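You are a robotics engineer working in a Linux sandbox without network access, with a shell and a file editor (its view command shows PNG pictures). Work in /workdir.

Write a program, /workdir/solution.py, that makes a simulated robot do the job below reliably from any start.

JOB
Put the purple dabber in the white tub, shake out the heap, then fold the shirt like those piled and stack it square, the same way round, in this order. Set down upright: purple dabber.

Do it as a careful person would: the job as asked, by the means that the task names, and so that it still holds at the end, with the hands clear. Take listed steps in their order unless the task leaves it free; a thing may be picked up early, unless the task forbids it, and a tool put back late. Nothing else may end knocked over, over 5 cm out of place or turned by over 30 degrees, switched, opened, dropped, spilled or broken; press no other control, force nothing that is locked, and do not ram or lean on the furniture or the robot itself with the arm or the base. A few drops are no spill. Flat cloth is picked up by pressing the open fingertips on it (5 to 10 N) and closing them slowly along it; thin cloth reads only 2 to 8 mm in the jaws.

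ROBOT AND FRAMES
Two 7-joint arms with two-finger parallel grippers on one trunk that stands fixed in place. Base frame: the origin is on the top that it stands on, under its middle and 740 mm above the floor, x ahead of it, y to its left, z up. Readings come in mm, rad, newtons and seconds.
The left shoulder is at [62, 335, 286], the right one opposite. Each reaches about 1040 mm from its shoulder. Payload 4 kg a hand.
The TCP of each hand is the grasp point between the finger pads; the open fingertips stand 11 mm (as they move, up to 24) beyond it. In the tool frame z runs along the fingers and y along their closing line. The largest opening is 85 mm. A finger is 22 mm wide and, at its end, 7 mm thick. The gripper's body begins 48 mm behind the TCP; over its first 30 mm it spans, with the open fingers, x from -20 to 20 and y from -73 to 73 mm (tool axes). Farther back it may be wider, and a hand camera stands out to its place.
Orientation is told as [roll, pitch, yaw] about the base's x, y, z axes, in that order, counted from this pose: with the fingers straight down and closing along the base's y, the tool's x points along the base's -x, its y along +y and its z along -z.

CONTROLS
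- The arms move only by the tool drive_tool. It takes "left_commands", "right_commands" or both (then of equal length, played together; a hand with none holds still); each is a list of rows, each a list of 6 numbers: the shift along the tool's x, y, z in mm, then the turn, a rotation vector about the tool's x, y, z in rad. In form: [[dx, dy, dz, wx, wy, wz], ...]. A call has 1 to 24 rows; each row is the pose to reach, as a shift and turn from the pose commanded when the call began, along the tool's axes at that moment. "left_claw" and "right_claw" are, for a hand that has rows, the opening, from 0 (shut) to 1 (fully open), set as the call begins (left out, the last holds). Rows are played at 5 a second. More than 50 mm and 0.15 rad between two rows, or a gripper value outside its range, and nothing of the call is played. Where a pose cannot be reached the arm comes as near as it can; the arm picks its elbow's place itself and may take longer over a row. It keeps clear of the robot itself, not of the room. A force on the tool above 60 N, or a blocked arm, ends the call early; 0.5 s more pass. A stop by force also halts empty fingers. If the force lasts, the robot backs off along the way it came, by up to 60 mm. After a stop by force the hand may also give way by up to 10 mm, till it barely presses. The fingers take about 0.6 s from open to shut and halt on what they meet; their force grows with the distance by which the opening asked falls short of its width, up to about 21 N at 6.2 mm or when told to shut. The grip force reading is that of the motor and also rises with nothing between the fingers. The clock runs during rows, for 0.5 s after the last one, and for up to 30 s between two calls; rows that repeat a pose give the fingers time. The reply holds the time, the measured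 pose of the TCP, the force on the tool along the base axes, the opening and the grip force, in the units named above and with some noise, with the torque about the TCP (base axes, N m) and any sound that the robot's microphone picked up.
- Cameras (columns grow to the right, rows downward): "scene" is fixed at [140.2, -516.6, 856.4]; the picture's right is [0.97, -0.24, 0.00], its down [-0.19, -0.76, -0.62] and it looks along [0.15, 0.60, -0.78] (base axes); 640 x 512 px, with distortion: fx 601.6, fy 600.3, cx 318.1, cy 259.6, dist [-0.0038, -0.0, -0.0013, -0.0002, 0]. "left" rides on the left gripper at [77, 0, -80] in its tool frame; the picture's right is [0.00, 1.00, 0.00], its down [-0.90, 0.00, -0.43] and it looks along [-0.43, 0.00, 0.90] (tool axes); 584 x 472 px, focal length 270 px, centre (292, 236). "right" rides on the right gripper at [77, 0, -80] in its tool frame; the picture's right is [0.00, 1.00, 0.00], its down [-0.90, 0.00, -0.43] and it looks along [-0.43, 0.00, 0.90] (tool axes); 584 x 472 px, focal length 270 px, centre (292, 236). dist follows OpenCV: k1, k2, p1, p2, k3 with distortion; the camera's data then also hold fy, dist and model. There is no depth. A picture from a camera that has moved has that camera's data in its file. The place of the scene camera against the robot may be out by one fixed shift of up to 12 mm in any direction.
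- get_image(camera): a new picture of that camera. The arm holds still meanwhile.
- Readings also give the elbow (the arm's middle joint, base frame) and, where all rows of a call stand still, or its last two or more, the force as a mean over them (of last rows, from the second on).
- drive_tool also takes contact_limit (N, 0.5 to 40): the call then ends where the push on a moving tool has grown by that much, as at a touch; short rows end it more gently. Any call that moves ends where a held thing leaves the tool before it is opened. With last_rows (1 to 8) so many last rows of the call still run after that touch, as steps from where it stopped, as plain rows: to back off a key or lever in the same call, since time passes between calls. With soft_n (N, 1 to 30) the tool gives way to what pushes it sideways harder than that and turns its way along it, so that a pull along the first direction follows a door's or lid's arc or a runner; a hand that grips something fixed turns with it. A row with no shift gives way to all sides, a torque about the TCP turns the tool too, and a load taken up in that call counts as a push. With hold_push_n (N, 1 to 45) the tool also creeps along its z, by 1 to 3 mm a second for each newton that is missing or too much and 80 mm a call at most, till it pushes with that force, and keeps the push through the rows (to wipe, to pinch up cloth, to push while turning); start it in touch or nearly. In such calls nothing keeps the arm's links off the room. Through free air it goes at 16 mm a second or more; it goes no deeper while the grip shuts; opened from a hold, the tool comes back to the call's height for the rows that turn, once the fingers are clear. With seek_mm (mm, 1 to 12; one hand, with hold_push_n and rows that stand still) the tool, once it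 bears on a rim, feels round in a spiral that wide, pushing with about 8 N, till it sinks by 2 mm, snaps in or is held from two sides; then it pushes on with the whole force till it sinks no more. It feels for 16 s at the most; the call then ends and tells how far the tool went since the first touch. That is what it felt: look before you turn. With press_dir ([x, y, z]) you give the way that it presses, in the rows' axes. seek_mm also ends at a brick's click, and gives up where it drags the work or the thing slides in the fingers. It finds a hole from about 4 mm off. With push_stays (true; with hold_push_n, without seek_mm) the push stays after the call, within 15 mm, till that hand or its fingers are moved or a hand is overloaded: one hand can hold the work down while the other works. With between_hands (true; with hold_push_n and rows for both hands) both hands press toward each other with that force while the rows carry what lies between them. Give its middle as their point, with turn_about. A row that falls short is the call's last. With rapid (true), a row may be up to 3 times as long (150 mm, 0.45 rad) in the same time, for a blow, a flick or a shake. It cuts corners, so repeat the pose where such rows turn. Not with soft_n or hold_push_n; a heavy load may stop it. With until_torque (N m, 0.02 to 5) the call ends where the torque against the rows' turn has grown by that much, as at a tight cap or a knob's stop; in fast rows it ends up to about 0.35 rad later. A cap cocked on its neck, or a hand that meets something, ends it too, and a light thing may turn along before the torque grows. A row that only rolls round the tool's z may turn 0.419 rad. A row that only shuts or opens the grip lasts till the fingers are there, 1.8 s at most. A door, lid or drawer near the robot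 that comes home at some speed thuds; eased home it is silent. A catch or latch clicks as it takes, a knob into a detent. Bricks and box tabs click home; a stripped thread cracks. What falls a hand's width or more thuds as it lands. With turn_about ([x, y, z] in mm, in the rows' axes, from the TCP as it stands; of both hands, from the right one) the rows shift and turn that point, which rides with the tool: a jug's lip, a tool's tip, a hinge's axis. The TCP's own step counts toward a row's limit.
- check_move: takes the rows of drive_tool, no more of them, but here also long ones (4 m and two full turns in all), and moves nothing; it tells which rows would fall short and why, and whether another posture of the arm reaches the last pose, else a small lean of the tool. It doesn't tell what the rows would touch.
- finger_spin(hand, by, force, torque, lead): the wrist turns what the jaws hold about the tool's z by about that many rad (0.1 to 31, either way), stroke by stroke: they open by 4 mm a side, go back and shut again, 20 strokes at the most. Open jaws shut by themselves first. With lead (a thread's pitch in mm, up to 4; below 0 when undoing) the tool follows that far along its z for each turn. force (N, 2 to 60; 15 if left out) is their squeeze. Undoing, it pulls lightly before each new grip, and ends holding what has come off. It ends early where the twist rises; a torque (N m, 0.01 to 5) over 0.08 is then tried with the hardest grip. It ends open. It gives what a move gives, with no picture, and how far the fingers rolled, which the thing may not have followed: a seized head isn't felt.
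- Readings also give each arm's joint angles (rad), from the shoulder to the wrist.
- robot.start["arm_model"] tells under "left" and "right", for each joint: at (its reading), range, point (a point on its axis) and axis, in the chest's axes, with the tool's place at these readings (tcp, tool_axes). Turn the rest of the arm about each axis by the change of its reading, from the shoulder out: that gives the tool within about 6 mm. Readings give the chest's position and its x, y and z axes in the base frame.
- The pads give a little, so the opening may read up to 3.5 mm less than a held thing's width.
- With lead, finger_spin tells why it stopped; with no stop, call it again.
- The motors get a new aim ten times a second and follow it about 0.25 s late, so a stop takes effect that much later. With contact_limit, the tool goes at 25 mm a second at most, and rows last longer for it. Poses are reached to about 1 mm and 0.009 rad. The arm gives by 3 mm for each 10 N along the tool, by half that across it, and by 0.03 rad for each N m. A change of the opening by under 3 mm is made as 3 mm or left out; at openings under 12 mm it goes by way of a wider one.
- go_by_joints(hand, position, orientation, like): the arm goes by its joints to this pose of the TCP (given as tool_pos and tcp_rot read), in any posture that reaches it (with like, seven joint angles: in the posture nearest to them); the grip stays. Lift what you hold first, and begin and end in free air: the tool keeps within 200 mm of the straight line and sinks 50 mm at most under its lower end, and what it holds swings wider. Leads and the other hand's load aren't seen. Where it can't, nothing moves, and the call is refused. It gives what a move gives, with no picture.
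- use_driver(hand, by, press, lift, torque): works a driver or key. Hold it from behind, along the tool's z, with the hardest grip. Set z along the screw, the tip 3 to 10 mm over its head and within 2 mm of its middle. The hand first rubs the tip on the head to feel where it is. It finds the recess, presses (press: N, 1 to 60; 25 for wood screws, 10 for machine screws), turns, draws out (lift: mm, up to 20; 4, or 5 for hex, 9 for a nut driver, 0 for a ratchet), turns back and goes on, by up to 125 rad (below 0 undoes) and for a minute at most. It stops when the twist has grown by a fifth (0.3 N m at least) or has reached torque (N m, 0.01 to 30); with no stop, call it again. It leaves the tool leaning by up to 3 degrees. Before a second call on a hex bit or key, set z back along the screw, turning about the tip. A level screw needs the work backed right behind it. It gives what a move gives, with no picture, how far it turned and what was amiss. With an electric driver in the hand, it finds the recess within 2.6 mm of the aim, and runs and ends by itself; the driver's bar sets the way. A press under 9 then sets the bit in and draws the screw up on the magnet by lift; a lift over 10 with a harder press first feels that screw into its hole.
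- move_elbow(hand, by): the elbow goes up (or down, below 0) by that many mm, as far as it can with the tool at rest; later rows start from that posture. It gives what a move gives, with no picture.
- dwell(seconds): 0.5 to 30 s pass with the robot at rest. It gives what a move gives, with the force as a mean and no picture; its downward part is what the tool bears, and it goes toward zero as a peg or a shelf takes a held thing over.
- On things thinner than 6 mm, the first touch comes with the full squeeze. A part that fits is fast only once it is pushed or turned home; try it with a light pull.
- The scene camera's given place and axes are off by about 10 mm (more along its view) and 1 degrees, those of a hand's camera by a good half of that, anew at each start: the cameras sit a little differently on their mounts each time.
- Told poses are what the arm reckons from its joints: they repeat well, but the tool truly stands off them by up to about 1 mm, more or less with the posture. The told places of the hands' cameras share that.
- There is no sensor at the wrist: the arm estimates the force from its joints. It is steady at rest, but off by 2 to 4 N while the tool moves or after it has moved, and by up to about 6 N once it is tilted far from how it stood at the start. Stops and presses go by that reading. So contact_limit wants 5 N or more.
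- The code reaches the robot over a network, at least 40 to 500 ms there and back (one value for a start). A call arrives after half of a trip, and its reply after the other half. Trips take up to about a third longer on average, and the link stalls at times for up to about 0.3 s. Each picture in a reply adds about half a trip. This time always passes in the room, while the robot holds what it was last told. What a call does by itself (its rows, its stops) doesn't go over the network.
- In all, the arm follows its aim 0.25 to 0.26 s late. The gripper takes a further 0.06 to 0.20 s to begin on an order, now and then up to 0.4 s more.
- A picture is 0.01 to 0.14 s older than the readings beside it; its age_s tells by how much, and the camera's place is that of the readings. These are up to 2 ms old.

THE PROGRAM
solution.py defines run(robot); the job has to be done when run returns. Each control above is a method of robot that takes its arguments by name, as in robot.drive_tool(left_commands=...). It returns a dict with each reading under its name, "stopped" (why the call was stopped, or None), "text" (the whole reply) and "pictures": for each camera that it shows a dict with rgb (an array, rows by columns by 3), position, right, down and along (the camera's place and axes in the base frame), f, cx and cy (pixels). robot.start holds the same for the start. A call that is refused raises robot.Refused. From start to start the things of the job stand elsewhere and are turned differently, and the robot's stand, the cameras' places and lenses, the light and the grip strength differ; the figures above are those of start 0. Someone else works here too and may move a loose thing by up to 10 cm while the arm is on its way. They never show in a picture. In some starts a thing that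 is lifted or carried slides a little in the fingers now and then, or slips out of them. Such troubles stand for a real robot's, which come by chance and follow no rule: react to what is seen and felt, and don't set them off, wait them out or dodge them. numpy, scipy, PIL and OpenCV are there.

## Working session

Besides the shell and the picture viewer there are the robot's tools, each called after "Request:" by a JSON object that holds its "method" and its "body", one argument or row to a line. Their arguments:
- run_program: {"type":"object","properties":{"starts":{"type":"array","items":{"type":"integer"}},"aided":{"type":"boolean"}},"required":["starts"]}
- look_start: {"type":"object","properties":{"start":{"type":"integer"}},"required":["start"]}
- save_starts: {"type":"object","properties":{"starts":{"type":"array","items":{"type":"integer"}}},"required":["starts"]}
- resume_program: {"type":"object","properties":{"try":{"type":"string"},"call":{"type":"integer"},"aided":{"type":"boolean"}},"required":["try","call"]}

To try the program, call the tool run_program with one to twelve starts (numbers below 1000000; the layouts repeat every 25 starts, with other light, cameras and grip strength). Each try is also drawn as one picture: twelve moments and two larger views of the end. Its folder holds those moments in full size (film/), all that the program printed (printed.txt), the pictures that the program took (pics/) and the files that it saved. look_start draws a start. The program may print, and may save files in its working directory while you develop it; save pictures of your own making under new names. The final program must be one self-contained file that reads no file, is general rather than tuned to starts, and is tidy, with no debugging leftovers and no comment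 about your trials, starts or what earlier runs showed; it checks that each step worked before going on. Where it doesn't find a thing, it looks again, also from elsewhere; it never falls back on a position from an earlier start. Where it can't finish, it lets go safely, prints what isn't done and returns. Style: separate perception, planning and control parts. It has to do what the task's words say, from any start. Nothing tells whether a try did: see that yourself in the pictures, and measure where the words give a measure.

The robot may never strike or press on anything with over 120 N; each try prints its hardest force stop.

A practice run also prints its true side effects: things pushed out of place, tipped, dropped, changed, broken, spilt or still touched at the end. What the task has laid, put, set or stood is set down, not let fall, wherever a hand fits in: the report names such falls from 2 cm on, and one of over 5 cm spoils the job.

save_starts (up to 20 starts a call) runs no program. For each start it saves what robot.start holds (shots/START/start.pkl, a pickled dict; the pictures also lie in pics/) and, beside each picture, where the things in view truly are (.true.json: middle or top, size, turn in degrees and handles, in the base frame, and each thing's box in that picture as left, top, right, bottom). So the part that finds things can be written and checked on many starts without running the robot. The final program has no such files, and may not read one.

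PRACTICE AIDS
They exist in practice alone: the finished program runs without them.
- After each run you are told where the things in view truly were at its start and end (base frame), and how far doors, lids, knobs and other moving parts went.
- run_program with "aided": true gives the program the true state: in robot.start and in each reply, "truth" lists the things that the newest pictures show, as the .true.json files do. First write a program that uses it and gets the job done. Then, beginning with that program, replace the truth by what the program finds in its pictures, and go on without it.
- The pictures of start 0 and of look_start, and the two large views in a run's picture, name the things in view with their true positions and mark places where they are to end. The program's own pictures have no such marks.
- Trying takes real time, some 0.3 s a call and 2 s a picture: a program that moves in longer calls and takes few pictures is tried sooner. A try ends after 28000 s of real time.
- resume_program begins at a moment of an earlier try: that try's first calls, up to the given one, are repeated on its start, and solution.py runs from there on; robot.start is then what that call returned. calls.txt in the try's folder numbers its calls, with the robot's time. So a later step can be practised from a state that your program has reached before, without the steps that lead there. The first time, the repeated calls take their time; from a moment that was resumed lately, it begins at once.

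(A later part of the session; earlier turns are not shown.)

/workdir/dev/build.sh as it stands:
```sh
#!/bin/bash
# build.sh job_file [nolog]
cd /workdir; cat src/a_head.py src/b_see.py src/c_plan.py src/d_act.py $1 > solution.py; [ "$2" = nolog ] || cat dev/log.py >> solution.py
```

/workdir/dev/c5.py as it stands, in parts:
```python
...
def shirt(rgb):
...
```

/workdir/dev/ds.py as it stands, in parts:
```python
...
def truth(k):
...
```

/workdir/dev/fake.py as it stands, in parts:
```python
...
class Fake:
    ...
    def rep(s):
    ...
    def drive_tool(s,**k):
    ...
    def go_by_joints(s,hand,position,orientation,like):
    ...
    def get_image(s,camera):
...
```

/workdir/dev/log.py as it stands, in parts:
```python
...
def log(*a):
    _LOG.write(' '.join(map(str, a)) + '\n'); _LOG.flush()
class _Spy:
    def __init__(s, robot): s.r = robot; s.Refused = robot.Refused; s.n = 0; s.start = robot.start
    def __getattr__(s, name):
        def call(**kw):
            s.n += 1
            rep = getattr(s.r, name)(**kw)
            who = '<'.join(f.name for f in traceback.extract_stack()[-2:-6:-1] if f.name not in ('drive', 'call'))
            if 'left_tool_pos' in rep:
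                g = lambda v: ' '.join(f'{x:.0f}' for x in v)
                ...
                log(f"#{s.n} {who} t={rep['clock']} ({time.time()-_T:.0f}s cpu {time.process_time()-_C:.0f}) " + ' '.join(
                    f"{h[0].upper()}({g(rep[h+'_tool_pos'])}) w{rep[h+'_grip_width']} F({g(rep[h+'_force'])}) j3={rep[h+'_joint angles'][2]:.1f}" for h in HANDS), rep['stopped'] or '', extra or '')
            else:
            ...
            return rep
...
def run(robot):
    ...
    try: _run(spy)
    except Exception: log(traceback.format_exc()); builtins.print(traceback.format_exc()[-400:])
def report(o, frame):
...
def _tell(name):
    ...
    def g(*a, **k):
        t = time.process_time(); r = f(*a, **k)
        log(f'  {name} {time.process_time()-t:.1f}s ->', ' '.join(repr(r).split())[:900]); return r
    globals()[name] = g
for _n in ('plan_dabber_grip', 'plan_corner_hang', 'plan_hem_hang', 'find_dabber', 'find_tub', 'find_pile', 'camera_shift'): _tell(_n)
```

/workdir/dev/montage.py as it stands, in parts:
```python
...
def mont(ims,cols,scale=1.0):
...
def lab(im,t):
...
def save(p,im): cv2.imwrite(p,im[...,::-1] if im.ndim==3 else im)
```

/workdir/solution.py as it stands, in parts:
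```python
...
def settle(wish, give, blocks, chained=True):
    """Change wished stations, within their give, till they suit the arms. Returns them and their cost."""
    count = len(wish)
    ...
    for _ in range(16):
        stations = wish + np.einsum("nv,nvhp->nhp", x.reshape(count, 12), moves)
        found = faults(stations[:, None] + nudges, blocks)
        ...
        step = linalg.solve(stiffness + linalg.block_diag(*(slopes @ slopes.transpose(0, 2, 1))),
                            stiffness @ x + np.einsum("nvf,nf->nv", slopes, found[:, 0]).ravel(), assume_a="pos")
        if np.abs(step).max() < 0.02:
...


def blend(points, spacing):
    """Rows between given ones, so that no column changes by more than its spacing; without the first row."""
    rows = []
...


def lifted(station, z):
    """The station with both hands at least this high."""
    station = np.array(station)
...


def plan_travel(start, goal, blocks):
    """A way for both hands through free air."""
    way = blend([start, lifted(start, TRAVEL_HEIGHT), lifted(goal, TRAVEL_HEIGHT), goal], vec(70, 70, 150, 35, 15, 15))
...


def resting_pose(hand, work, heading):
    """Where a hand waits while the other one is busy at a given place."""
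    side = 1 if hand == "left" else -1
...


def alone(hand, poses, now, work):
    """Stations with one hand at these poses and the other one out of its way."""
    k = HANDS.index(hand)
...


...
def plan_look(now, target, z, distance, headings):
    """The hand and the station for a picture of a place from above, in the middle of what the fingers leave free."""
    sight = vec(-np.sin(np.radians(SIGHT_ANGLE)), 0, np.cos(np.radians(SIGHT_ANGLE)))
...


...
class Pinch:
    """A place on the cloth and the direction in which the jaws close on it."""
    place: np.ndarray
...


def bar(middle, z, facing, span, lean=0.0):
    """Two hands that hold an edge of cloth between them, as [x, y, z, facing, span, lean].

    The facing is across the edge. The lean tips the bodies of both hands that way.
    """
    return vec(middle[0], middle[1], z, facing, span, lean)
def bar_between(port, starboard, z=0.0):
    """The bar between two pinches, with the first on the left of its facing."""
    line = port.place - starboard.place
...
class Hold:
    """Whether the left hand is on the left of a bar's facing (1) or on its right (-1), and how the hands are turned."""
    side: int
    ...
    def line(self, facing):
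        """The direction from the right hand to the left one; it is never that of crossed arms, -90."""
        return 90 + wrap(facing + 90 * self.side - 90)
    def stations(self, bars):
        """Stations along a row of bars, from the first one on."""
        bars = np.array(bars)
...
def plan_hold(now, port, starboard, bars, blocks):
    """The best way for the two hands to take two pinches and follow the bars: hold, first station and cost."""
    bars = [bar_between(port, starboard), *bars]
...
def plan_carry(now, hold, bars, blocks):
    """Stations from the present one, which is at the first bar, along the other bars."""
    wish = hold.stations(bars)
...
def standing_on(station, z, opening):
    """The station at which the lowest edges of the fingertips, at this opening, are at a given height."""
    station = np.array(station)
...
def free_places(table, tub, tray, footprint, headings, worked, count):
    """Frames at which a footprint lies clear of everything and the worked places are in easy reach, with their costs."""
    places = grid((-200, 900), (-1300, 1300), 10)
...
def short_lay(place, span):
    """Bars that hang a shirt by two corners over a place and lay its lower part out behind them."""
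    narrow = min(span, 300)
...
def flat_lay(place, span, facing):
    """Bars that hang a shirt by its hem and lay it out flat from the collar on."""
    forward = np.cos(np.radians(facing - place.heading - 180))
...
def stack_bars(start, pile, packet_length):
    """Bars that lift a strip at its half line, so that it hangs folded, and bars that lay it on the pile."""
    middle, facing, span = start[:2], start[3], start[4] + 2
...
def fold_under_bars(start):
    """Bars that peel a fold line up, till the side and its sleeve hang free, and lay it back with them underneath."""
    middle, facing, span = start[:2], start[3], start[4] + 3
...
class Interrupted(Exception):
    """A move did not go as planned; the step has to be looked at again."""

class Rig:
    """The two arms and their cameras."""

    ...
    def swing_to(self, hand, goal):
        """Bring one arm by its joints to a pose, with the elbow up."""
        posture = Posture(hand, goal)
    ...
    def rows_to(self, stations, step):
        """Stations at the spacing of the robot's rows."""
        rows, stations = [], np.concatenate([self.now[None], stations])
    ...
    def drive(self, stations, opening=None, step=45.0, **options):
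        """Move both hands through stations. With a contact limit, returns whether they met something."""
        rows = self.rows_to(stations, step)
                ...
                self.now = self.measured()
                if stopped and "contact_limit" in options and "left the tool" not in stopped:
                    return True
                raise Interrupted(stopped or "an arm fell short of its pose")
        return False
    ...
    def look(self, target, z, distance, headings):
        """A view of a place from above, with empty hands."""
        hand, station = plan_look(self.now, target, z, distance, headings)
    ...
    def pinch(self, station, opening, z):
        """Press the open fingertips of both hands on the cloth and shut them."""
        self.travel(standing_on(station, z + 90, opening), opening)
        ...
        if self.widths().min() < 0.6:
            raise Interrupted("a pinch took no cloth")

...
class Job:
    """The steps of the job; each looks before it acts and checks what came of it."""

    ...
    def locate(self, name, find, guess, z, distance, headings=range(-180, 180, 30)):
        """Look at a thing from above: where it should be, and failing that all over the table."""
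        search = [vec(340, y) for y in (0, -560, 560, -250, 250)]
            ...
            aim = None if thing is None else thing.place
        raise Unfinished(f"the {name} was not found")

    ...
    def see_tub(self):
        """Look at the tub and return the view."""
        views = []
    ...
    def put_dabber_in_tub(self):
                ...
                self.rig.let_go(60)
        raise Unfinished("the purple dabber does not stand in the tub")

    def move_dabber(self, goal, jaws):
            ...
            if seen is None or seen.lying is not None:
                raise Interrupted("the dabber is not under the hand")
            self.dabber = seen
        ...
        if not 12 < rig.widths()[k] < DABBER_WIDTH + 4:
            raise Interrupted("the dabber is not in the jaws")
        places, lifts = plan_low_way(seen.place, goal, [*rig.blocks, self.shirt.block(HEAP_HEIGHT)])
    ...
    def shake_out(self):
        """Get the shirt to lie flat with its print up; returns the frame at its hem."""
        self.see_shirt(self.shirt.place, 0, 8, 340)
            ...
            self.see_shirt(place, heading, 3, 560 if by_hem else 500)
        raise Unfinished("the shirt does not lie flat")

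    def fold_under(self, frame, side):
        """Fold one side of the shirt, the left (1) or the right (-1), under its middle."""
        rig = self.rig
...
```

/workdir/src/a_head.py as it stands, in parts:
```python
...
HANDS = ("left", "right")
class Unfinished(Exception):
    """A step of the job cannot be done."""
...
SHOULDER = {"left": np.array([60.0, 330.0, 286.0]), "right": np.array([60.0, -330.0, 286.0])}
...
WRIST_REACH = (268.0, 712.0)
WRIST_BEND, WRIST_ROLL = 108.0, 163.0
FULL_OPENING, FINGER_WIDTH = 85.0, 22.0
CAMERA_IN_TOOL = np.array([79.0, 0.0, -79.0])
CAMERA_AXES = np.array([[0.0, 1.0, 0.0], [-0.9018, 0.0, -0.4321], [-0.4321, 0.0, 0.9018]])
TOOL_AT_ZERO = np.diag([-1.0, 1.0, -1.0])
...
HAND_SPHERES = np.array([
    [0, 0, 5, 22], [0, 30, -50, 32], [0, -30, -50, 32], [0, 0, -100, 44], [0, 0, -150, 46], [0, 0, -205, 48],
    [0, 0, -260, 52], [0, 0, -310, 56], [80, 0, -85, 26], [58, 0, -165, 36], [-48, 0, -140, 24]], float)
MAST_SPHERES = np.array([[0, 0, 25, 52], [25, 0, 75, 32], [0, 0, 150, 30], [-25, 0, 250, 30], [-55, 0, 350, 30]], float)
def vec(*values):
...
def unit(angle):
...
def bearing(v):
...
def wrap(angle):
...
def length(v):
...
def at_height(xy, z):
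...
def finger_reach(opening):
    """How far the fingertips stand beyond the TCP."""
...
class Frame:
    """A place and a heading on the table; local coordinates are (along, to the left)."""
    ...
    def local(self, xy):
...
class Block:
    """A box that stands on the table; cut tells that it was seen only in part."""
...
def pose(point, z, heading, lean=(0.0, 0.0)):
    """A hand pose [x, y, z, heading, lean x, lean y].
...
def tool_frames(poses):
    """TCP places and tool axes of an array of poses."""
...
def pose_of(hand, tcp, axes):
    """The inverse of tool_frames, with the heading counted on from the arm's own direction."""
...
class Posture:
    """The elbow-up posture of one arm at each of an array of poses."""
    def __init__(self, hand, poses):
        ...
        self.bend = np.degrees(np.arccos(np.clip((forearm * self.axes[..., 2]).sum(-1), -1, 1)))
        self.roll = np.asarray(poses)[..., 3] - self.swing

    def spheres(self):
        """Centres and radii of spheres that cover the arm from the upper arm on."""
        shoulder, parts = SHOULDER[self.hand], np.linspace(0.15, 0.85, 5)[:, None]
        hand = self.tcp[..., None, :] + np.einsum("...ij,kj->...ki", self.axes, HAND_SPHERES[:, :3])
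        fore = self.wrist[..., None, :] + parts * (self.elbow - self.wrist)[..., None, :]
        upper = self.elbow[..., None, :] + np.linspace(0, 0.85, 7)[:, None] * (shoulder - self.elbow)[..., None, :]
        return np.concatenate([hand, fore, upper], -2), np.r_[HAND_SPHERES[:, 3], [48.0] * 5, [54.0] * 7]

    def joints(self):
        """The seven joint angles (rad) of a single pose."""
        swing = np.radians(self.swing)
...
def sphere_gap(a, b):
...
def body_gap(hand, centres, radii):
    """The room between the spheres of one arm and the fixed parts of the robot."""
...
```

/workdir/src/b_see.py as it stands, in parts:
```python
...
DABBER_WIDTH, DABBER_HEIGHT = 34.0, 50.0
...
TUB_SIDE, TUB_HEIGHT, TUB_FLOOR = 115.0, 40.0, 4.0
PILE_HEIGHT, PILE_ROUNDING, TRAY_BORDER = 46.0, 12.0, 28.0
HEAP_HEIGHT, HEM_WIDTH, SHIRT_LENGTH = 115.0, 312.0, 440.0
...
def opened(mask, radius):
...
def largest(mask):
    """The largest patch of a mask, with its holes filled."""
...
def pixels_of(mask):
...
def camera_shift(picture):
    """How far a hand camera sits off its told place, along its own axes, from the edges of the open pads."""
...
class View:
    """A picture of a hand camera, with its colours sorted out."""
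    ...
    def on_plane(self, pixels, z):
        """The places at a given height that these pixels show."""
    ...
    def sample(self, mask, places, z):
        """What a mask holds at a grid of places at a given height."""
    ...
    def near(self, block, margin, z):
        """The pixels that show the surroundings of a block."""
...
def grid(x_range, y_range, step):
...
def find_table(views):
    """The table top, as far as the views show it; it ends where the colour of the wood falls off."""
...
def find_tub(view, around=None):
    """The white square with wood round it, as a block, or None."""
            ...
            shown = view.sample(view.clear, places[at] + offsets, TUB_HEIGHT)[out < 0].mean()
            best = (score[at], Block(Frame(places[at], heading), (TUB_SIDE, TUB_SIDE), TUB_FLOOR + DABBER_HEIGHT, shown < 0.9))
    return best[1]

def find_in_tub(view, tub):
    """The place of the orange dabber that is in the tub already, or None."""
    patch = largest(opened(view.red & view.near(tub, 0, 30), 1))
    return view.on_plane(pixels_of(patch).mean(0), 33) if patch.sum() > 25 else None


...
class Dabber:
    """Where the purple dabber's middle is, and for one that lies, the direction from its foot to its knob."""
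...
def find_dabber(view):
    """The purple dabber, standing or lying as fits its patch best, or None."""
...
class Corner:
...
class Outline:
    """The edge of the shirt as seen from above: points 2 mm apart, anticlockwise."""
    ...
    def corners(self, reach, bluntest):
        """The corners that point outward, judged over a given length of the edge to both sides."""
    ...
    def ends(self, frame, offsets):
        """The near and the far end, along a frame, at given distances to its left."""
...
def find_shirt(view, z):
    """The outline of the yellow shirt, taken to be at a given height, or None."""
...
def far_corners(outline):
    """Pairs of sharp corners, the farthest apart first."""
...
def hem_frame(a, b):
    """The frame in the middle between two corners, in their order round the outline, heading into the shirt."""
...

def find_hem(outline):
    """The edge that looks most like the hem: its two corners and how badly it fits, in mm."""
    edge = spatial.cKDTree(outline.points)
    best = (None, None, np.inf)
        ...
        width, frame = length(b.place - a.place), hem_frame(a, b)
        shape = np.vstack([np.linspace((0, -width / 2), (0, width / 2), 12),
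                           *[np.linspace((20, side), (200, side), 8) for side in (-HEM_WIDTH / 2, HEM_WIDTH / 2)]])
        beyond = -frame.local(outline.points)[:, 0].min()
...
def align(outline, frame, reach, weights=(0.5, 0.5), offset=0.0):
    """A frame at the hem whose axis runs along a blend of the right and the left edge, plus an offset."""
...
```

View /workdir/viz/t.png

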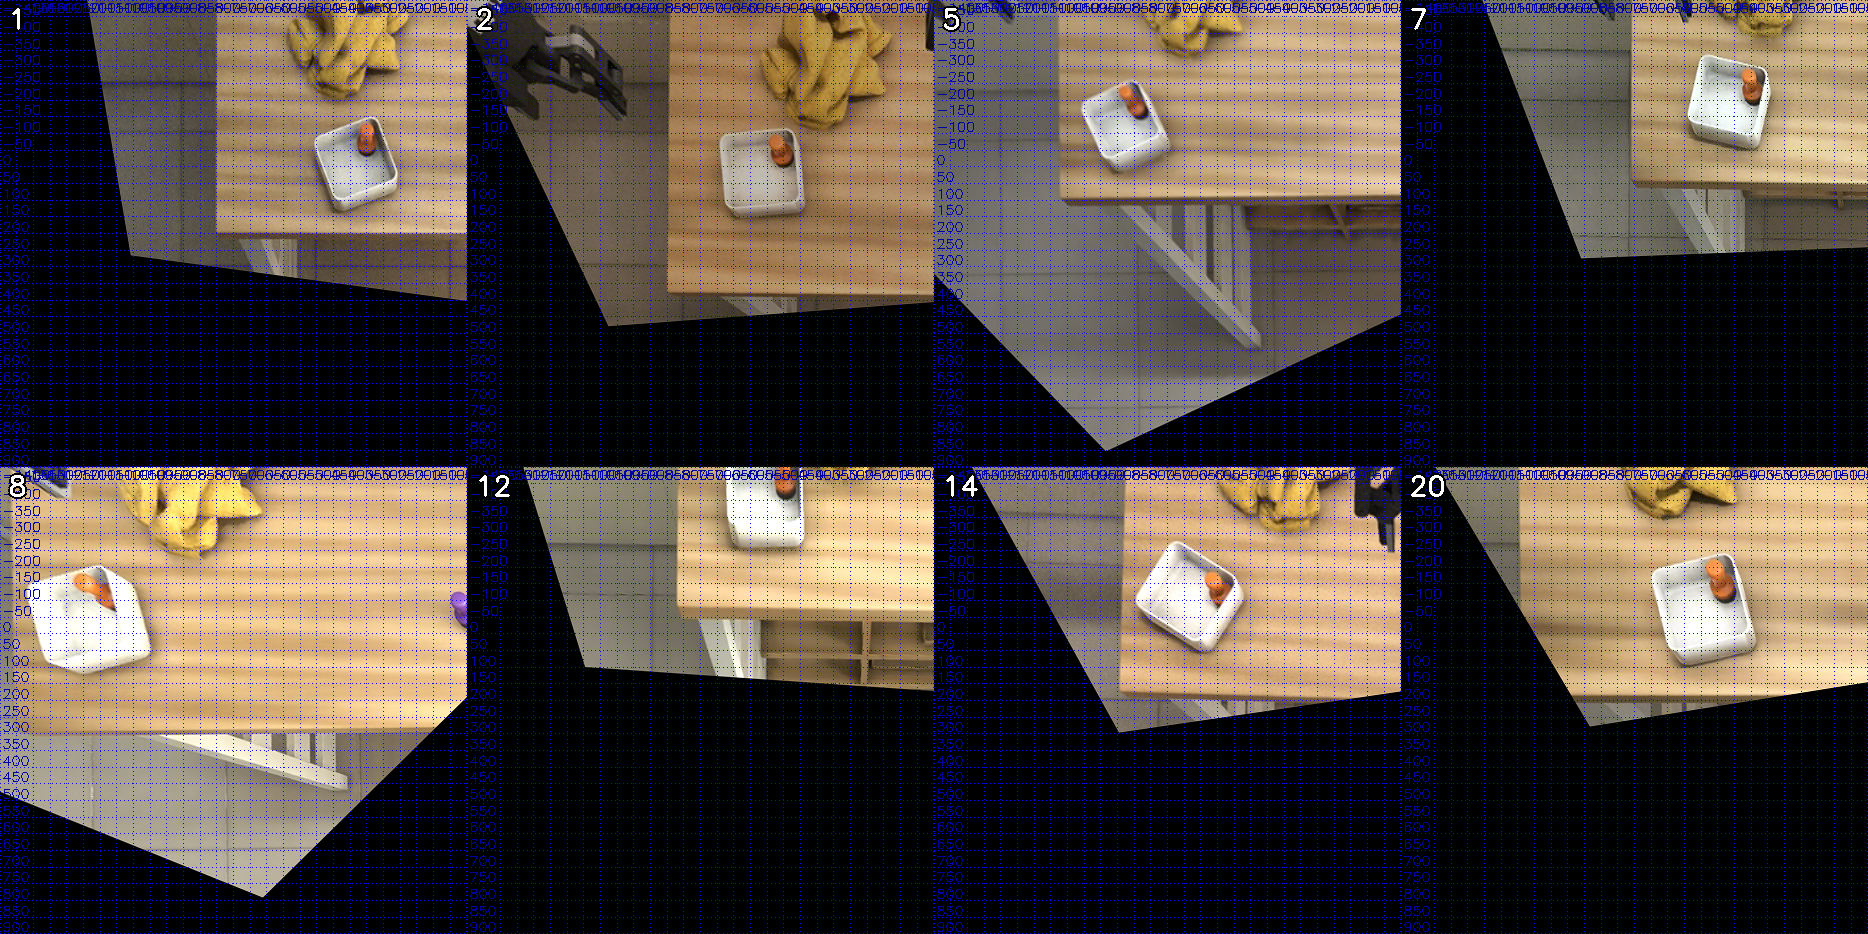

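View /workdir/runs/025_start5/film/11_21s.png

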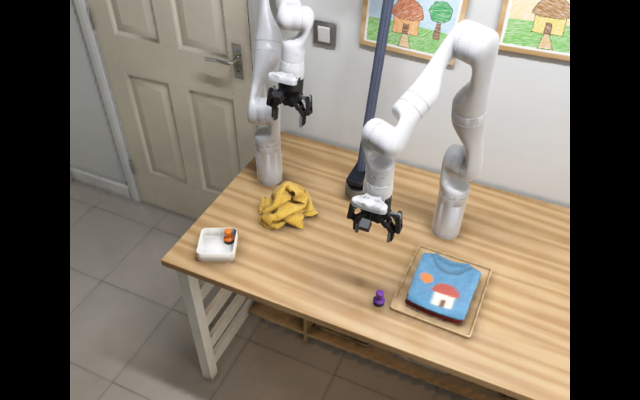

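```bash
cd /workdir && for s in 0 4 10; do echo "== $s"; grep -v "truth\|find_\|camera_shift" runs/025_start$s/log.txt | grep -B6 "out of reach" | cut -c1-420; done; cat dev/sim.py dev/fake.py
```

```text
== 0
#31 set_jaws<let_go<hang_by_corners t=86.6 (333s cpu 5) L(112 136 78) w42.0 F(0 -1 1) j3=-0.5 R(192 -144 79) w42.4 F(0 1 2) j3=-0.2  
#32 let_go<hang_by_corners<shake_out t=87.8 (340s cpu 5) L(113 136 148) w42.0 F(0 -1 0) j3=-0.7 R(192 -145 149) w42.4 F(-2 2 1) j3=-0.3  
#33 travel<look<locate t=90.7 (345s cpu 5) L(260 91 412) w85.3 F(-1 2 2) j3=-0.2 R(400 -352 224) w85.3 F(-3 2 1) j3=0.2  
#34 picture<look<locate<see_shirt get_image {'camera': 'left'}
hem [Corner(place=array([423., -65.]), outward=np.float64(-27.293465350187418), angle=np.float64(123.41080313393974)), Corner(place=array([302., 206.]), outward=np.float64(74.4978195751147), angle=np.float64(137.6907080960027))] 14.809832211533038 roof None area 82665.09974307807
  plan_hem_hang 1.9s -> (np.float64(6.945279024594378), Hold(side=-1, turns=array([-45., 45.])), array([[ 401., -57., 0., -111., 1., 3.], [ 293., 183., 0., -21., -3., 1.]]), [array([347., 63., 0., 24., 263., 0.]), array([319., 51., 60., 24., 263., 0.]), array([192., -6., 500., 24., 275., 0.]), array([249., 247., 520., 110., 275., -0.])], [array([249., 247., 520., 110., 275., -0.]), array([249., 247., 420., 110., 275.
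#35 travel<pinch<hang_by_hem t=96.8 (357s cpu 7) L(335 27 286) w36.4 F(-1 0 -0) j3=-0.2 R(338 -74 190) w36.4 F(-0 2 2) j3=0.0  ['left hand out of reach, approached as far as the arm can: row 10 (row 10: the arm would meet the other arm; short by 18.0 mm and 0.035 rad)', 'right hand out of reach, approached as far as the arm can: row 10 (row 10: the arm would meet the other arm; short by 11.0 mm and 0.035 rad)']
== 4
#24 travel<look<locate t=50.8 (61s cpu 3) L(403 -50 224) w85.1 F(-1 1 0) j3=-0.2 R(226 -581 256) w85.1 F(0 -2 0) j3=1.2  
#25 picture<look<locate<see_shirt get_image {'camera': 'right'}
hem [Corner(place=array([ 123., -637.]), outward=np.float64(-175.21079586386026), angle=np.float64(137.48117168353076)), Corner(place=array([ 233., -747.]), outward=np.float64(-109.1943335064811), angle=np.float64(97.43185223741045))] 59.9471186387883 roof None area 27735.74895867263
  plan_corner_hang 1.5s -> (np.float64(18.49025707016674), Hold(side=-1, turns=array([-181., -49.])), array([[ 184., -554., 0., -76., -3., 33.], [ 233., -734., 0., 56., -3., -4.]]), [array([ 208., -644., 0., -165., 186., 0.]), array([ 208., -644., 130., -165., 206., 0.]), array([ 302., -326., 460., -165., 300., 0.]), array([490., 310., 480., 180., 380., 0.])], Frame(origin=array([490., 310.]), heading=180))
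#26 travel<pinch<hang_by_corners t=58.5 (72s cpu 5) L(197 -522 162) w42.3 F(-0 0 0) j3=-0.4 R(232 -728 168) w42.3 F(-0 -0 -0) j3=1.5  
#27 travel<pinch<hang_by_corners t=60.5 (75s cpu 5) L(188 -543 112) w42.3 F(1 1 1) j3=-0.4 R(232 -735 112) w42.3 F(-0 -2 0) j3=1.6  
#28 pinch<hang_by_corners<shake_out t=61.4 (78s cpu 5) L(189 -544 80) w42.3 F(1 2 1) j3=-0.4 R(232 -735 74) w42.3 F(-0 -2 1) j3=1.6  ['left hand out of reach, approached as far as the arm can: row 1 (row 1: the arm would meet the other arm; short by 5.0 mm and 0.0 rad)']
== 10
#43 let_go<hang_by_hem<shake_out t=128.1 (658s cpu 7) L(476 -405 116) w42.0 F(0 4 1) j3=-1.0 R(216 -477 115) w42.0 F(-2 1 -0) j3=2.6  
#44 travel<look<locate t=132.7 (664s cpu 7) L(400 134 224) w85.2 F(2 2 1) j3=-1.3 R(300 -184 470) w84.9 F(-0 1 2) j3=2.1  
#45 picture<look<locate<see_shirt get_image {'camera': 'right'}
hem [Corner(place=array([ 498., -149.]), outward=np.float64(44.26783306867827), angle=np.float64(98.94664310997274)), Corner(place=array([ 194., -136.]), outward=np.float64(-232.5132511221713), angle=np.float64(119.33751686153292))] 5.255913191533234 roof None area 94517.29236453201
  plan_hem_hang 3.4s -> (np.float64(24.2479994230523), Hold(side=1, turns=array([-135., -225.])), array([[ 211., -153., 0., 42., 0., -0.], [ 481., -165., 0., -48., -0., -0.]]), [array([ 346., -159., 0., 87., 270., 0.]), array([ 344., -189., 60., 87., 270., 0.]), array([ 338., -329., 500., 87., 275., 0.]), array([278., -54., 520., 100., 275., -0.])], [array([278., -54., 520., 100., 275., -0.]), array([278., -54., 420.
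#46 travel<pinch<hang_by_hem t=143.3 (679s cpu 11) L(256 -86 178) w36.3 F(-0 2 1) j3=-0.5 R(437 -170 235) w35.7 F(-0 -1 1) j3=1.4  
#47 travel<pinch<hang_by_hem t=148.9 (686s cpu 11) L(220 -141 167) w36.3 F(2 2 0) j3=-1.6 R(473 -167 173) w35.7 F(-0 0 0) j3=1.0  ['left hand out of reach, approached as far as the arm can: row 6 (row 6: the arm would meet the other arm; short by 4.0 mm and 0.035 rad)']
"""Plan every step for every layout from the true places, and report the worst faults along the rows."""
import sys,os; sys.path.insert(0,'/workdir/dev'); os.chdir('/tmp/dry')
from fake import Fake
from ds import truth
exec(open('/workdir/solution.py').read())
print=builtins.print
FRONT={7:515,8:515,9:512,22:512,14:465}; RIGHT={7:-400,8:-400,13:-400,14:-400,22:-400,24:-400,1:-552,11:-552,12:-552,4:-900,10:-752}
NAMES=['arms']+[h+n for h in 'LR' for n in('near','far','bend','roll','body','room')]
def world(k):
    T=truth(k); tp=T.get('folded blue painting shirt',dict(centre=[330,380],yaw=90)); tb=T['white tub']
    r=RIGHT.get(k,-450)
    return (Block(Frame(vec(0,(r+900)/2),0),(2*FRONT.get(k,563),900-r),0),Block(Frame(vec(*tb['centre'][:2]),tb['yaw']),(115,115),54),
            Block(Frame(vec(*tp['centre'][:2]),tp['yaw']-90),(227,189),46),T)
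class Rec(Rig):
    def __init__(s,*a): super().__init__(*a); s.tag=''; s.worst={}; s.lean={}; s.shifts={h:np.zeros(3) for h in HANDS}
    def rows_to(s,st,step):
        rows=super().rows_to(st,step); f=faults(rows,s.blocks); e=3*np.log(np.expm1(np.maximum(f,1e-9))).max(0)
        s.worst[s.tag]=np.maximum(s.worst.get(s.tag,-99),e); s.lean[s.tag]=max(s.lean.get(s.tag,0),length(rows[...,4:]).max()); return rows
    def picture(s,hand): return None
class Shape:
    def __init__(s,pts,roof=None): s.points=np.vstack([np.linspace(a,b,int(length(b-a))+2) for a,b in zip(pts,np.roll(pts,-1,0))]); s.roof=roof; s.place=s.points.mean(0); s.area=0; s.cut=False
    sides=Outline.sides; ends=Outline.ends; block=Outline.block
def shirt_at(frame,w=158): return Shape(frame.world([(0,-w),(440-(w-48)*.4,-w),(440,-48),(440,48),(440-(w-48)*.4,w),(0,w)]))
HEAP_YAW={0:127}
def go(k):
    global far_corners
    table,tub,pile,T=world(k); job=Job(Fake()); rig=job.rig=Rec(Fake((400,300,420),(400,-300,420)))
    job.table,job.tub,job.pile=table,tub,pile; rig.blocks=[tub,job.tray]
    c=vec(*T['yellow painting shirt']['centre'][:2]); oc=np.array(T['yellow painting shirt']['own_corners'])[:,:2]
    yaw=bearing(oc[3]-oc[2])-136.3+127.4; F=Frame(c,yaw-127.4)
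    far_corners=lambda o:[(Corner(F.world((46,-95)),F.heading-75,90),Corner(F.world((-74,62)),F.heading+130,90))]
    job.shirt=Shape(F.world([(100,0),(0,100),(-100,0),(0,-100)]))
    out=[]; t0=time.process_time()
    def look(place,heading,z,d): rig.tag+='_look'; rig.look(place,z,d,[wrap(heading+t) for t in(0,90,180,270)])
    rig.tag='dab'; D=Dabber(vec(*T['purple dabber']['centre'][:2])) if 'purple dabber' in T else None
    if D:
        job.dabber=D; job.locate=lambda *a:(rig.look(D.place,25,260,range(-180,180,30)),D)[1]; globals()['find_dabber']=lambda v:D
        rig.look(tub.place,40,280,range(-180,180,30)); w=rig.widths; rig.widths=lambda:vec(23,23); job.move_dabber(tub.place,bearing(tub.place-T['orange dabber']['centre'][:2])+90); rig.widths=w
    rig.tag='heap'; look(c,0,8,340)
    rig.tag='h1'; place,heading=job.hang_by_corners(); look(place,heading,3,500)
    F1=Frame(place-160*unit(heading),heading); out.append(f'lay1 {F1.origin} {heading}')
    job.shirt=shirt_at(F1); rig.tag='h2'
    place,facing=job.hang_by_hem([Corner(F1.world((0,t)),0,90) for t in(152,-152)]); look(place,facing,3,560)
    F2=Frame(place-217*unit(facing),facing); out.append(f'flat {F2.origin} {facing}')
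    job.shirt=shirt_at(F2)
    rig.tag='f1'; job.fold_under(F2,1); look(place,facing,4,520); rig.tag='f2'; job.fold_under(F2,-1); look(place,facing,4,500)
    job.shirt=shirt_at(F2,90); rig.tag='st'; job.see_shirt=lambda p,h,z,d:look(p,h,z,d); job.stack(F2)
    print(k,*out,f't={rig.robot.t:.0f} cpu={time.process_time()-t0:.0f}','|',*[f"{t}:"+','.join(f'{NAMES[i]}{e[i]:.0f}' for i in np.flatnonzero(e>4)) for t,e in rig.worst.items() if e.max()>4],'| lean',*[f'{t}{v:.0f}' for t,v in rig.lean.items() if v>40],flush=True)
for k in map(int,sys.argv[1:]):
    try: go(k)
    except Exception: print(k,traceback.format_exc()[-700:])
"""A stand-in robot that only integrates the rows, for dry runs of the planner."""
import numpy as np
from scipy.spatial.transform import Rotation as Rot
R0=np.diag([-1.,1,-1])
class Fake:
    class Refused(Exception): pass
    def __init__(s,L=(440,30,450),R=(380,-330,350)):
        s.p={'left':np.array(L,float),'right':np.array(R,float)}; s.R={h:np.diag([1.,-1,-1]) for h in s.p}; s.w={h:85.3 for h in s.p}; s.t=0; s.start=s.rep()
    def rep(s):
        d={'clock':round(s.t,1),'stopped':None,'text':'clock'}
        for h in s.p: d.update({h+'_tool_pos':s.p[h].tolist(),h+'_tcp_rot':Rot.from_matrix(s.R[h]@R0).as_euler('xyz').tolist(),h+'_grip_width':s.w[h],h+'_force':[0,0,0],h+'_joint angles':[0]*7})
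        return d
    def drive_tool(s,**k):
        f=3 if k.get('rapid') else 1
        for h in s.p:
            rows=np.array(k[h+'_commands']); P=np.vstack([np.zeros(6),rows]); Q=Rot.from_rotvec(P[:,3:])
            assert len(rows)<=24 and np.linalg.norm(np.diff(P[:,:3],axis=0),axis=1).max()<=50*f and (Q[:-1].inv()*Q[1:]).magnitude().max()<=0.15*f,(h,rows)
            s.p[h]=s.p[h]+s.R[h]@rows[-1,:3]; s.R[h]=s.R[h]@Q[-1].as_matrix()
            if h+'_claw' in k: s.w[h]=round(max(3,k[h+'_claw']*85),1)
        s.t+=0.2*len(rows)+0.7; return s.rep()
    def go_by_joints(s,hand,position,orientation,like):
        s.p[hand]=np.array(position); s.R[hand]=Rot.from_euler('xyz',orientation).as_matrix()@R0; s.t+=7; return s.rep()
    def get_image(s,camera):
        return {'pictures':{camera:dict(rgb=np.zeros((472,584,3),np.uint8),position=s.p[camera],right=[1,0,0],down=[0,-1,0],along=[0,0,-1],f=270,cx=292,cy=236)}}
```

```bash
cd /workdir/dev && python3 - <<'E'
from montage import *
ims=[]
for s,n in ((2,'086_left'),(2,'101_left'),(3,'086_left'),(3,'098_left'),(13,'086_left'),(13,'098_left')):
    ims.append(lab(cv2.resize(cv2.imread(f'/workdir/runs/025_start{s}/pics/{n}.png')[10:290,150:440,::-1],None,fx=2.2,fy=2.2,interpolation=cv2.INTER_CUBIC),f'{s}:{n}'))
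save('/workdir/viz/s.png',mont([ims[i] for i in (0,2,4,1,3,5)],3))
E
for s in 3 13; do grep -A2 "^frame" ../runs/025_start$s/log.txt | tail -7; done
```

```text
frame Frame(origin=array([230., 222.]), heading=np.float64(-81.48578741521291)) area 68499 cut False roof [255. -22.]
   sides [-126. -117. -100.  -94.  -92.  -92.  -90.  -90.  -88.  -87.  -87.  -88.  -72.] [ 96. 110.  94.  96.  95.  93.  90.  89.  88.  87.  88.  86.  62.]
   ends [-5. -3. -3. -1.  1.  1.  3.  3.  2. -2. -5. -7.  1.] [364. 367. 372. 367. 363. 361. 362. 365. 369. 379. 369. 364. 318.]
--
frame Frame(origin=array([500., 396.]), heading=179.86962890625) area 49319 cut False roof [107. -16.]
   sides [-100. -104. -110. -119. -112. -114. -114.  -76.] [104. 102. 109. 124. 126. 109. 102.  69.]
   ends [ -8.  -8.  -7.  -8.  -8.  -8.  -9.  -9.  -9. -11. -10.  -6.  -4.] [209. 219. 224. 229. 221. 217. 216. 217. 221. 228. 223. 216. 208.]
frame Frame(origin=array([ 158., -160.]), heading=np.float64(68.82771933543302)) area 62613 cut False roof [254. -33.]
   sides [-97. -99. -82. -83. -83. -84. -85. -84. -87. -87. -88. -85. -81.] [85. 84. 81. 86. 86. 86. 85. 83. 85. 86. 87. 91. 44.]
   ends [ -0.  -3.  -2.   1.   3.   2.   2.   2.  -5. -12.  -3.  -1.  13.] [310. 368. 376. 367. 362. 359. 357. 359. 367. 371. 362. 356. 349.]
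--
frame Frame(origin=array([442., 444.]), heading=170.59535217285156) area 46937 cut False roof [ 95. -49.]
   sides [-105. -110. -119. -129. -134. -132. -119.] [ 85.  87.  91. 100. 105. 112.  98.]
   ends [-11. -14. -14. -15. -15. -15. -14. -14. -14. -13. -11.  -8.  47.] [204. 206. 206. 204. 202. 203. 208. 218. 212. 206. 203. 199. 195.]
```

View /workdir/viz/s.png

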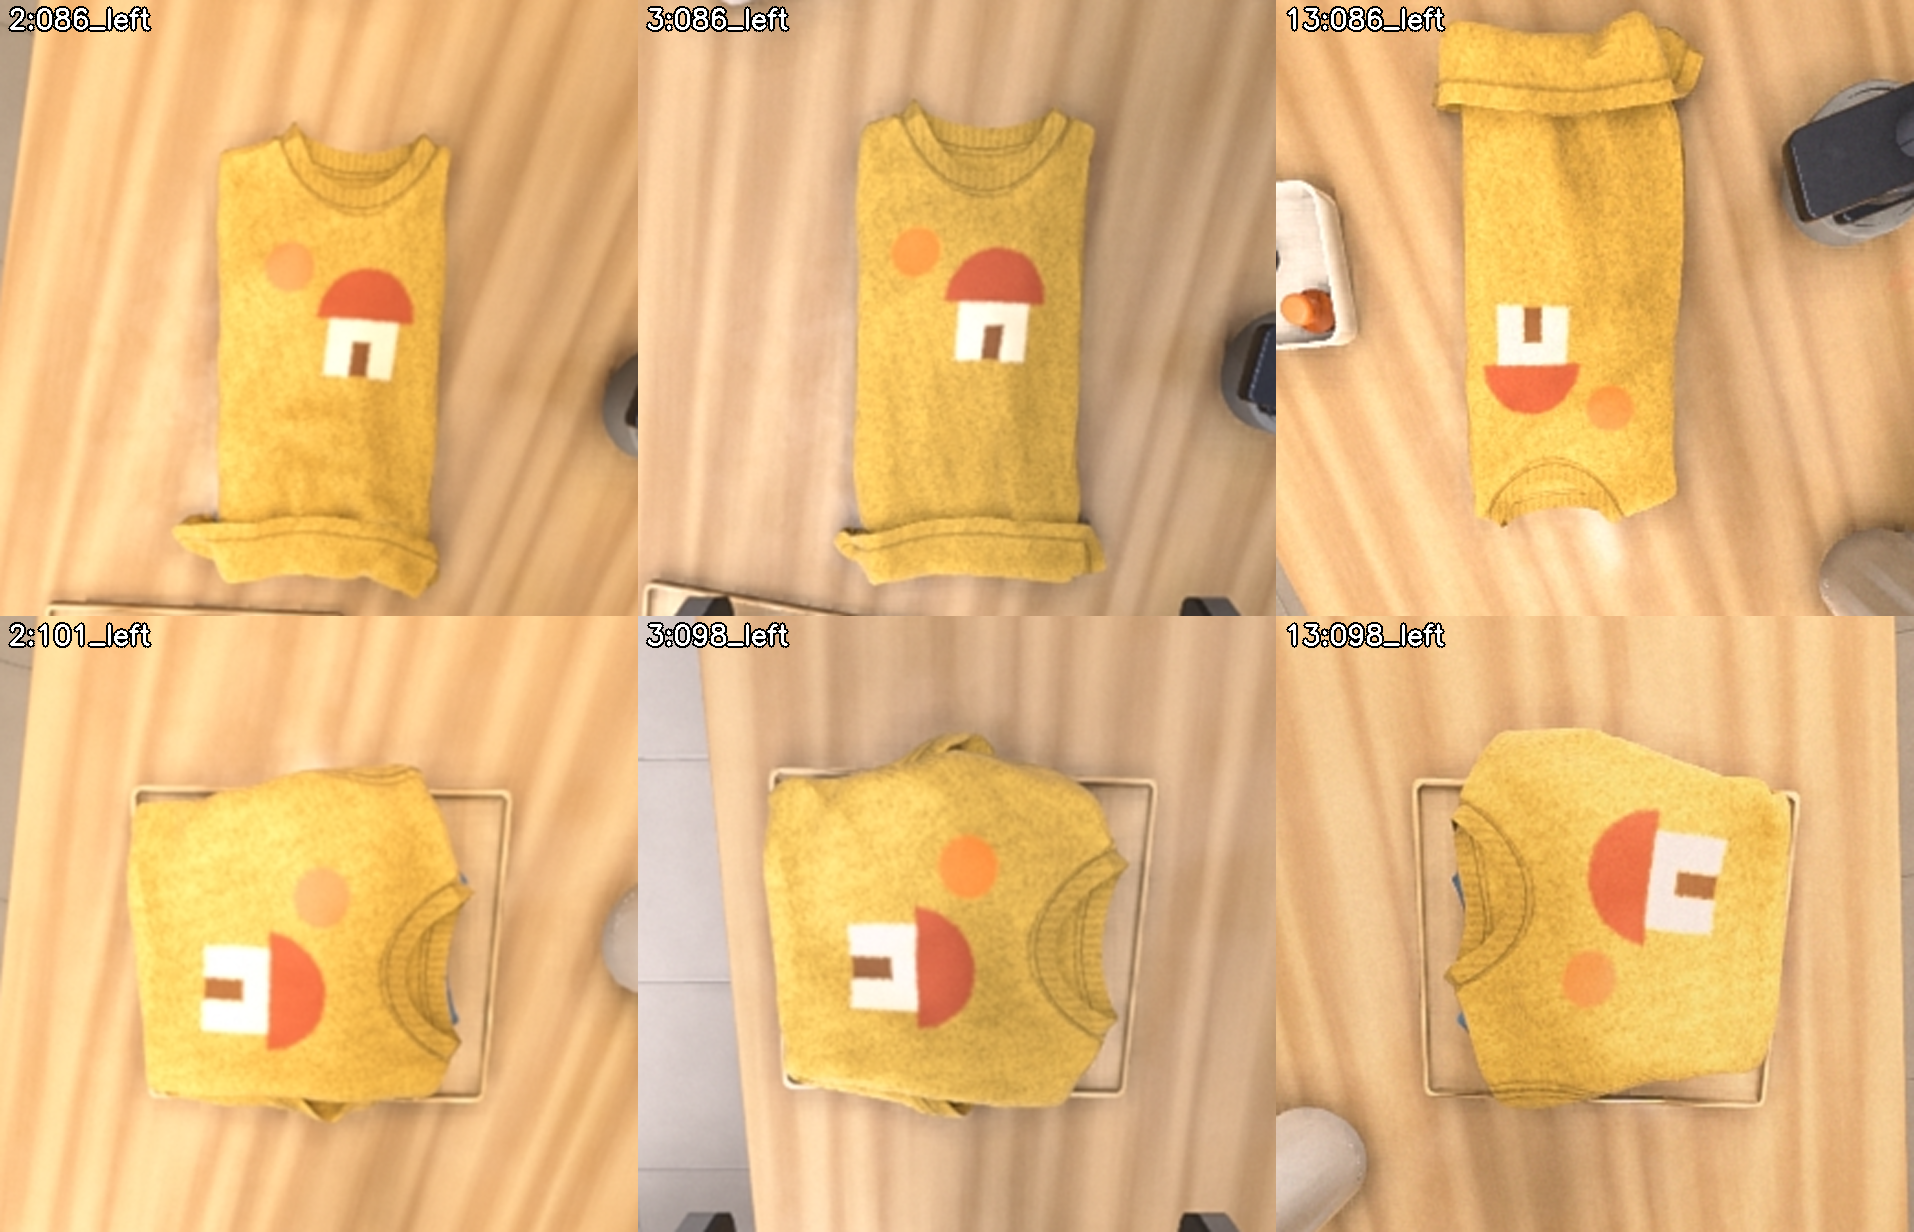

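```bash
cd /workdir && cp -r src /tmp/src_v1 && python3 - <<'E'
import re
def sub(path, pairs):
    s=open(path).read()
    for a,b in pairs:
        assert s.count(a)==1,(path,a,s.count(a))
        s=s.replace(a,b)
    open(path,'w').write(s)

sub('src/a_head.py',[
('''        self.roll = np.asarray(poses)[..., 3] - self.swing
''','''        self.roll = np.asarray(poses)[..., 3] - self.swing

    def rearmost_elbow(self, sag=70.0):
        """The least x that the elbow can come to when the arm lets it sink a little."""
        line = (self.wrist - SHOULDER[self.hand]) / self.span[..., None]
        middle = SHOULDER[self.hand] + line * ((self.elbow - SHOULDER[self.hand]) * line).sum(-1, keepdims=True)
        up = self.elbow - middle
        aside = np.cross(line, up)
        limit = np.arccos(1 - sag / np.maximum(up[..., 2], sag / 2))
        angle = np.clip(np.arctan2(-aside[..., 0], -up[..., 0]), -limit, limit)
        return middle[..., 0] + up[..., 0] * np.cos(angle) + aside[..., 0] * np.sin(angle)
'''),
('WRIST_BEND, WRIST_ROLL = 108.0, 163.0\n','WRIST_BEND, WRIST_ROLL = 108.0, 163.0\nREAR_LIMIT = -130.0\n'),
])

sub('src/b_see.py',[
('''def find_hem(outline):
    """The edge that looks most like the hem: its two corners and how badly it fits, in mm."""
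''','''def find_hem(outline, heading=None):
    """The edge that looks most like the hem: its two corners and how badly it fits, in mm.

    The heading, if known, is the rough direction from the hem into the shirt.
    """
'''),
('''        shape = np.vstack([np.linspace((0, -width / 2), (0, width / 2), 12),
                           *[np.linspace((20, side), (200, side), 8)''','''        if heading is not None and abs(wrap(frame.heading - heading)) > 45:
            continue
        shape = np.vstack([np.linspace((0, -width / 2), (0, width / 2), 12),
                           *[np.linspace((20, side), (160, side), 8)'''),
('''def find_in_tub(view, tub):''','''def shows_tub(view, tub):
    """Whether the tub is where it was, as far as this view shows that place."""
    places = tub.frame.world(grid(*[(-48, 49)] * 2, 4))
    seen = view.clear & ~view.purple & ~view.red
    return view.sample(view.wood & seen, places, TUB_HEIGHT).sum() < 0.12 * view.sample(seen, places, TUB_HEIGHT).sum()


def find_in_tub(view, tub):'''),
('''(TUB_SIDE, TUB_SIDE), TUB_FLOOR + DABBER_HEIGHT, shown < 0.9))''','''(TUB_SIDE, TUB_SIDE), TUB_HEIGHT, shown < 0.9))'''),
('''    """The place of the orange dabber that is in the tub already, or None."""
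    patch = largest(opened(view.red & view.near(tub, 0, 30), 1))
    return view.on_plane(pixels_of(patch).mean(0), 33) if patch.sum() > 25 else None
''','''    """The orange dabber that is in the tub already, as a block, or None."""
    patch = largest(opened(view.red & view.near(tub, 0, 30), 1))
    if patch.sum() < 25:
        return None
    return Block(Frame(view.on_plane(pixels_of(patch).mean(0), 33), 0), (DABBER_WIDTH,) * 2, TUB_FLOOR + DABBER_HEIGHT)
'''),
])
E
cat > src/c_plan.py <<'E'


# ----------------------------------------------------------------------------
# Planning
# ----------------------------------------------------------------------------
# A station is a pair of poses, left and right. Its give says how far each pose may be changed
# to suit the arms: in x, y, z, heading, lean across the jaws and lean along the jaws.

FIXED = np.zeros(6)
PINCHING = vec(0, 0, 0, 6, 12, 2)
CARRYING = vec(0, 0, 0, 15, 15, 15)
TRAVELLING = vec(40, 40, 0, 30, 20, 20)
SMOOTHNESS = vec(30, 30, 30, 10, 7, 7)
TRAVEL_HEIGHT = 140.0
SIGHT_ANGLE = 10.5


@dataclass
class Scene:
    """What is known to stand round the shirt; the caution is extra room to keep between the arms."""
    table: Block = None
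    tub: Block = None
    other_dabber: Block = None
    pile: Block = None
    caution: float = 0.0

    @property
    def tray(self):
        return self.pile and Block(self.pile.frame, tuple(side + 2 * TRAY_BORDER for side in self.pile.size), self.pile.top)

    @property
    def blocks(self):
        return [block for block in (self.tub, self.other_dabber, self.tray) if block]


def faults(stations, scene):
    """For each station, how far the arms are out of reach, crossed, or too near anything, in several ways."""
    postures = [Posture(hand, stations[..., k, :]) for k, hand in enumerate(HANDS)]
    spheres = [posture.spheres() for posture in postures]
    excess = [scene.caution - sphere_gap(*spheres), (stations[..., 1, 1] - stations[..., 0, 1] - 40) / 6]
    for posture, (centres, radii) in zip(postures, spheres):
        body, size = centres[..., 1:len(HAND_SPHERES), :], radii[1:len(HAND_SPHERES)]
        room = body[..., 2]
        for block in scene.blocks:
            room = np.minimum(room, np.hypot(np.maximum(block.distance(body), 0), np.maximum(body[..., 2] - block.top, 0)))
        excess += [WRIST_REACH[0] - posture.span, posture.span - WRIST_REACH[1], 4 * (posture.bend - WRIST_BEND),
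                   4 * (np.abs(posture.roll) - WRIST_ROLL), -body_gap(posture.hand, centres, radii), (size - room).max(-1),
                   (REAR_LIMIT - posture.rearmost_elbow()) / 2]
    return np.logaddexp(0, np.stack(excess, -1) / 3)


def strain(stations, scene):
    return (faults(stations, scene) ** 2).sum(-1)


def settle(wish, give, scene, chained=True):
    """Change wished stations, within their give, till they suit the arms. Returns them and their cost."""
    count = len(wish)
    turn = np.tile(np.eye(6), (count, 2, 1, 1))
    turn[..., 4:, 4:] = np.stack([np.moveaxis(unit(wish[..., 3] + side), 0, -1) for side in (0, 90)], -2)
    moves = np.zeros((count, 12, 2, 6))
    moves[:, :6, 0], moves[:, 6:, 1] = np.moveaxis(turn * np.broadcast_to(give, wish.shape)[..., None], 1, 0)
    change = linalg.block_diag(*(moves / SMOOTHNESS).reshape(count, 12, 12).transpose(0, 2, 1))
    steps = (change[12:] - change[:-12]) * chained
    stiffness = np.eye(12 * count) + steps.T @ steps
    nudges = 0.02 * np.concatenate([np.zeros((count, 1, 2, 6)), moves], 1)
    x, best = np.zeros(12 * count), (np.inf, wish)
    for _ in range(16):
        stations = wish + np.einsum("nv,nvhp->nhp", x.reshape(count, 12), moves)
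        found = faults(stations[:, None] + nudges, scene)
        cost = x @ stiffness @ x + (found[:, 0] ** 2).sum()
        best = min(best, (cost, stations), key=lambda item: item[0])
        slopes = (found[:, 1:] - found[:, :1]) / 0.02
        step = linalg.solve(stiffness + linalg.block_diag(*(slopes @ slopes.transpose(0, 2, 1))),
                            stiffness @ x + np.einsum("nvf,nf->nv", slopes, found[:, 0]).ravel(), assume_a="pos")
        if np.abs(step).max() < 0.02:
            break
        x -= 0.7 * np.clip(step, -1, 1)
    return best[1], best[0]


def blend(points, spacing):
    """Rows between given ones, so that no column changes by more than its spacing; without the first row."""
    rows = []
    for a, b in zip(points[:-1], points[1:]):
        count = max(1, int(np.ceil((np.abs(b - a) / spacing).max())))
        rows += list(np.linspace(a, b, count + 1)[1:])
    return np.array(rows)


def lifted(station, z):
    """The station with both hands at least this high."""
    station = np.array(station)
    station[..., 2] = np.maximum(station[..., 2], z)
    return station


def plan_travel(start, goal, scene):
    """A way for both hands through free air."""
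    way = blend([start, lifted(start, TRAVEL_HEIGHT), lifted(goal, TRAVEL_HEIGHT), goal], vec(70, 70, 150, 35, 15, 15))
    give = np.tile(TRAVELLING, (len(way), 2, 1))
    give[0], give[-2], give[-1] = CARRYING, CARRYING, FIXED
    return settle(np.concatenate([start[None], way]), np.concatenate([give[-1:], give]), scene)[0][1:]


def resting_pose(hand, work, heading):
    """Where a hand waits while the other one is busy at a given place."""
    side = 1 if hand == "left" else -1
    place = vec(400, side * np.clip(side * work[1] + 380, -50, 750))
    arm = bearing(place - SHOULDER[hand][:2])
    return pose(place, 200, np.clip(heading, arm - 120, arm + 120))


def alone(hand, poses, now, work):
    """Stations with one hand at these poses and the other one out of its way."""
    k = HANDS.index(hand)
    stations = np.zeros(np.shape(poses)[:-1] + (2, 6))
    stations[..., k, :], stations[..., 1 - k, :] = poses, resting_pose(HANDS[1 - k], work, now[1 - k, 3])
    return stations


def turning_cost(stations, now):
    return (((stations[..., 3] - now[:, 3]) / 90) ** 2).sum(-1)


def plan_look(now, target, z, distance, headings, scene):
    """The hand and the station for a picture of a place from above, in the middle of what the fingers leave free."""
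    sight = vec(-np.sin(np.radians(SIGHT_ANGLE)), 0, np.cos(np.radians(SIGHT_ANGLE)))
    options = []
    for hand in HANDS:
        toward = unit(bearing(SHOULDER[hand][:2] - target))
        choices = [(heading + turns, slant) for heading in headings for turns in (-360, 0, 360) for slant in range(-15, 46, 5)]
        poses = np.array([pose((0, 0), 0, heading, slant * toward - SIGHT_ANGLE * unit(heading)) for heading, slant in choices])
        tcp, axes = tool_frames(poses)
        poses[:, :3] = at_height(target, z) - tcp - axes @ (CAMERA_IN_TOOL + distance * sight)
        stations = alone(hand, poses, now, target)
        costs = strain(stations, scene) + (np.array(choices)[:, 1] / 8) ** 2 + turning_cost(stations, now)
        options.append((costs.min(), hand, stations[costs.argmin()]))
    return min(options, key=lambda option: option[0])[1:]


# The dabber

KNOB_GRIP_HEIGHT, KNOB_HEIGHT, LYING_DROOP = 25.0, 44.0, 9.0


@dataclass
class Transfer:
    """One hand's poses for taking the dabber and for setting it down."""
    hand: str
    take: np.ndarray
    put: np.ndarray


def best_transfer(now, takes, puts, costs, scene):
    """Of pairs of poses with given costs, the pair and the hand that suit the arms best."""
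    options = []
    for k, hand in enumerate(HANDS):
        cost = costs + ((puts[:, 3] - takes[:, 3]) / 90) ** 2 + ((takes[:, 3] - now[k, 3]) / 90) ** 2
        for poses in (takes, lifted(takes, TRAVEL_HEIGHT), lifted((takes + puts) / 2, 60), lifted(puts, TRAVEL_HEIGHT), puts):
            cost = cost + strain(alone(hand, poses, now, poses[0, :2]), scene)
        options.append((cost.min(), Transfer(hand, takes[cost.argmin()], puts[cost.argmin()])))
    return min(options, key=lambda option: option[0])[1]


def plan_into_tub(now, dabber, scene):
    """Move the standing dabber into the tub, away from the one that is there and with room for the jaws."""
    goal, away = scene.tub.place, scene.tub.frame.heading
    if scene.other_dabber:
        away = bearing(goal - scene.other_dabber.place)
        goal = goal + np.clip(56 - length(goal - scene.other_dabber.place), 0, 26) * unit(away)
    choices = list(itertools.product(range(-270, 271, 15), away + np.arange(-360, 361, 180), range(-30, 31, 10)))
    takes = np.array([pose(dabber.place, KNOB_GRIP_HEIGHT, first, lean * unit(first)) for first, _, lean in choices])
    puts = np.array([pose(goal, KNOB_GRIP_HEIGHT + TUB_FLOOR, last, lean * unit(last)) for _, last, lean in choices])
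    return best_transfer(now, takes, puts, (np.array(choices)[:, 2] / 10) ** 2, scene)


def plan_righting(now, dabber, goal, scene):
    """Take the lying dabber by its knob and stand it at the goal; where the hand has no room to lean, lay it there."""
    in_tub = scene.tub.distance(dabber.place) < 0
    cramped = min(block.distance(dabber.place + 30 * unit(dabber.lying)) for block in scene.blocks) < 25 or in_tub
    takes, puts, costs = [], [], []
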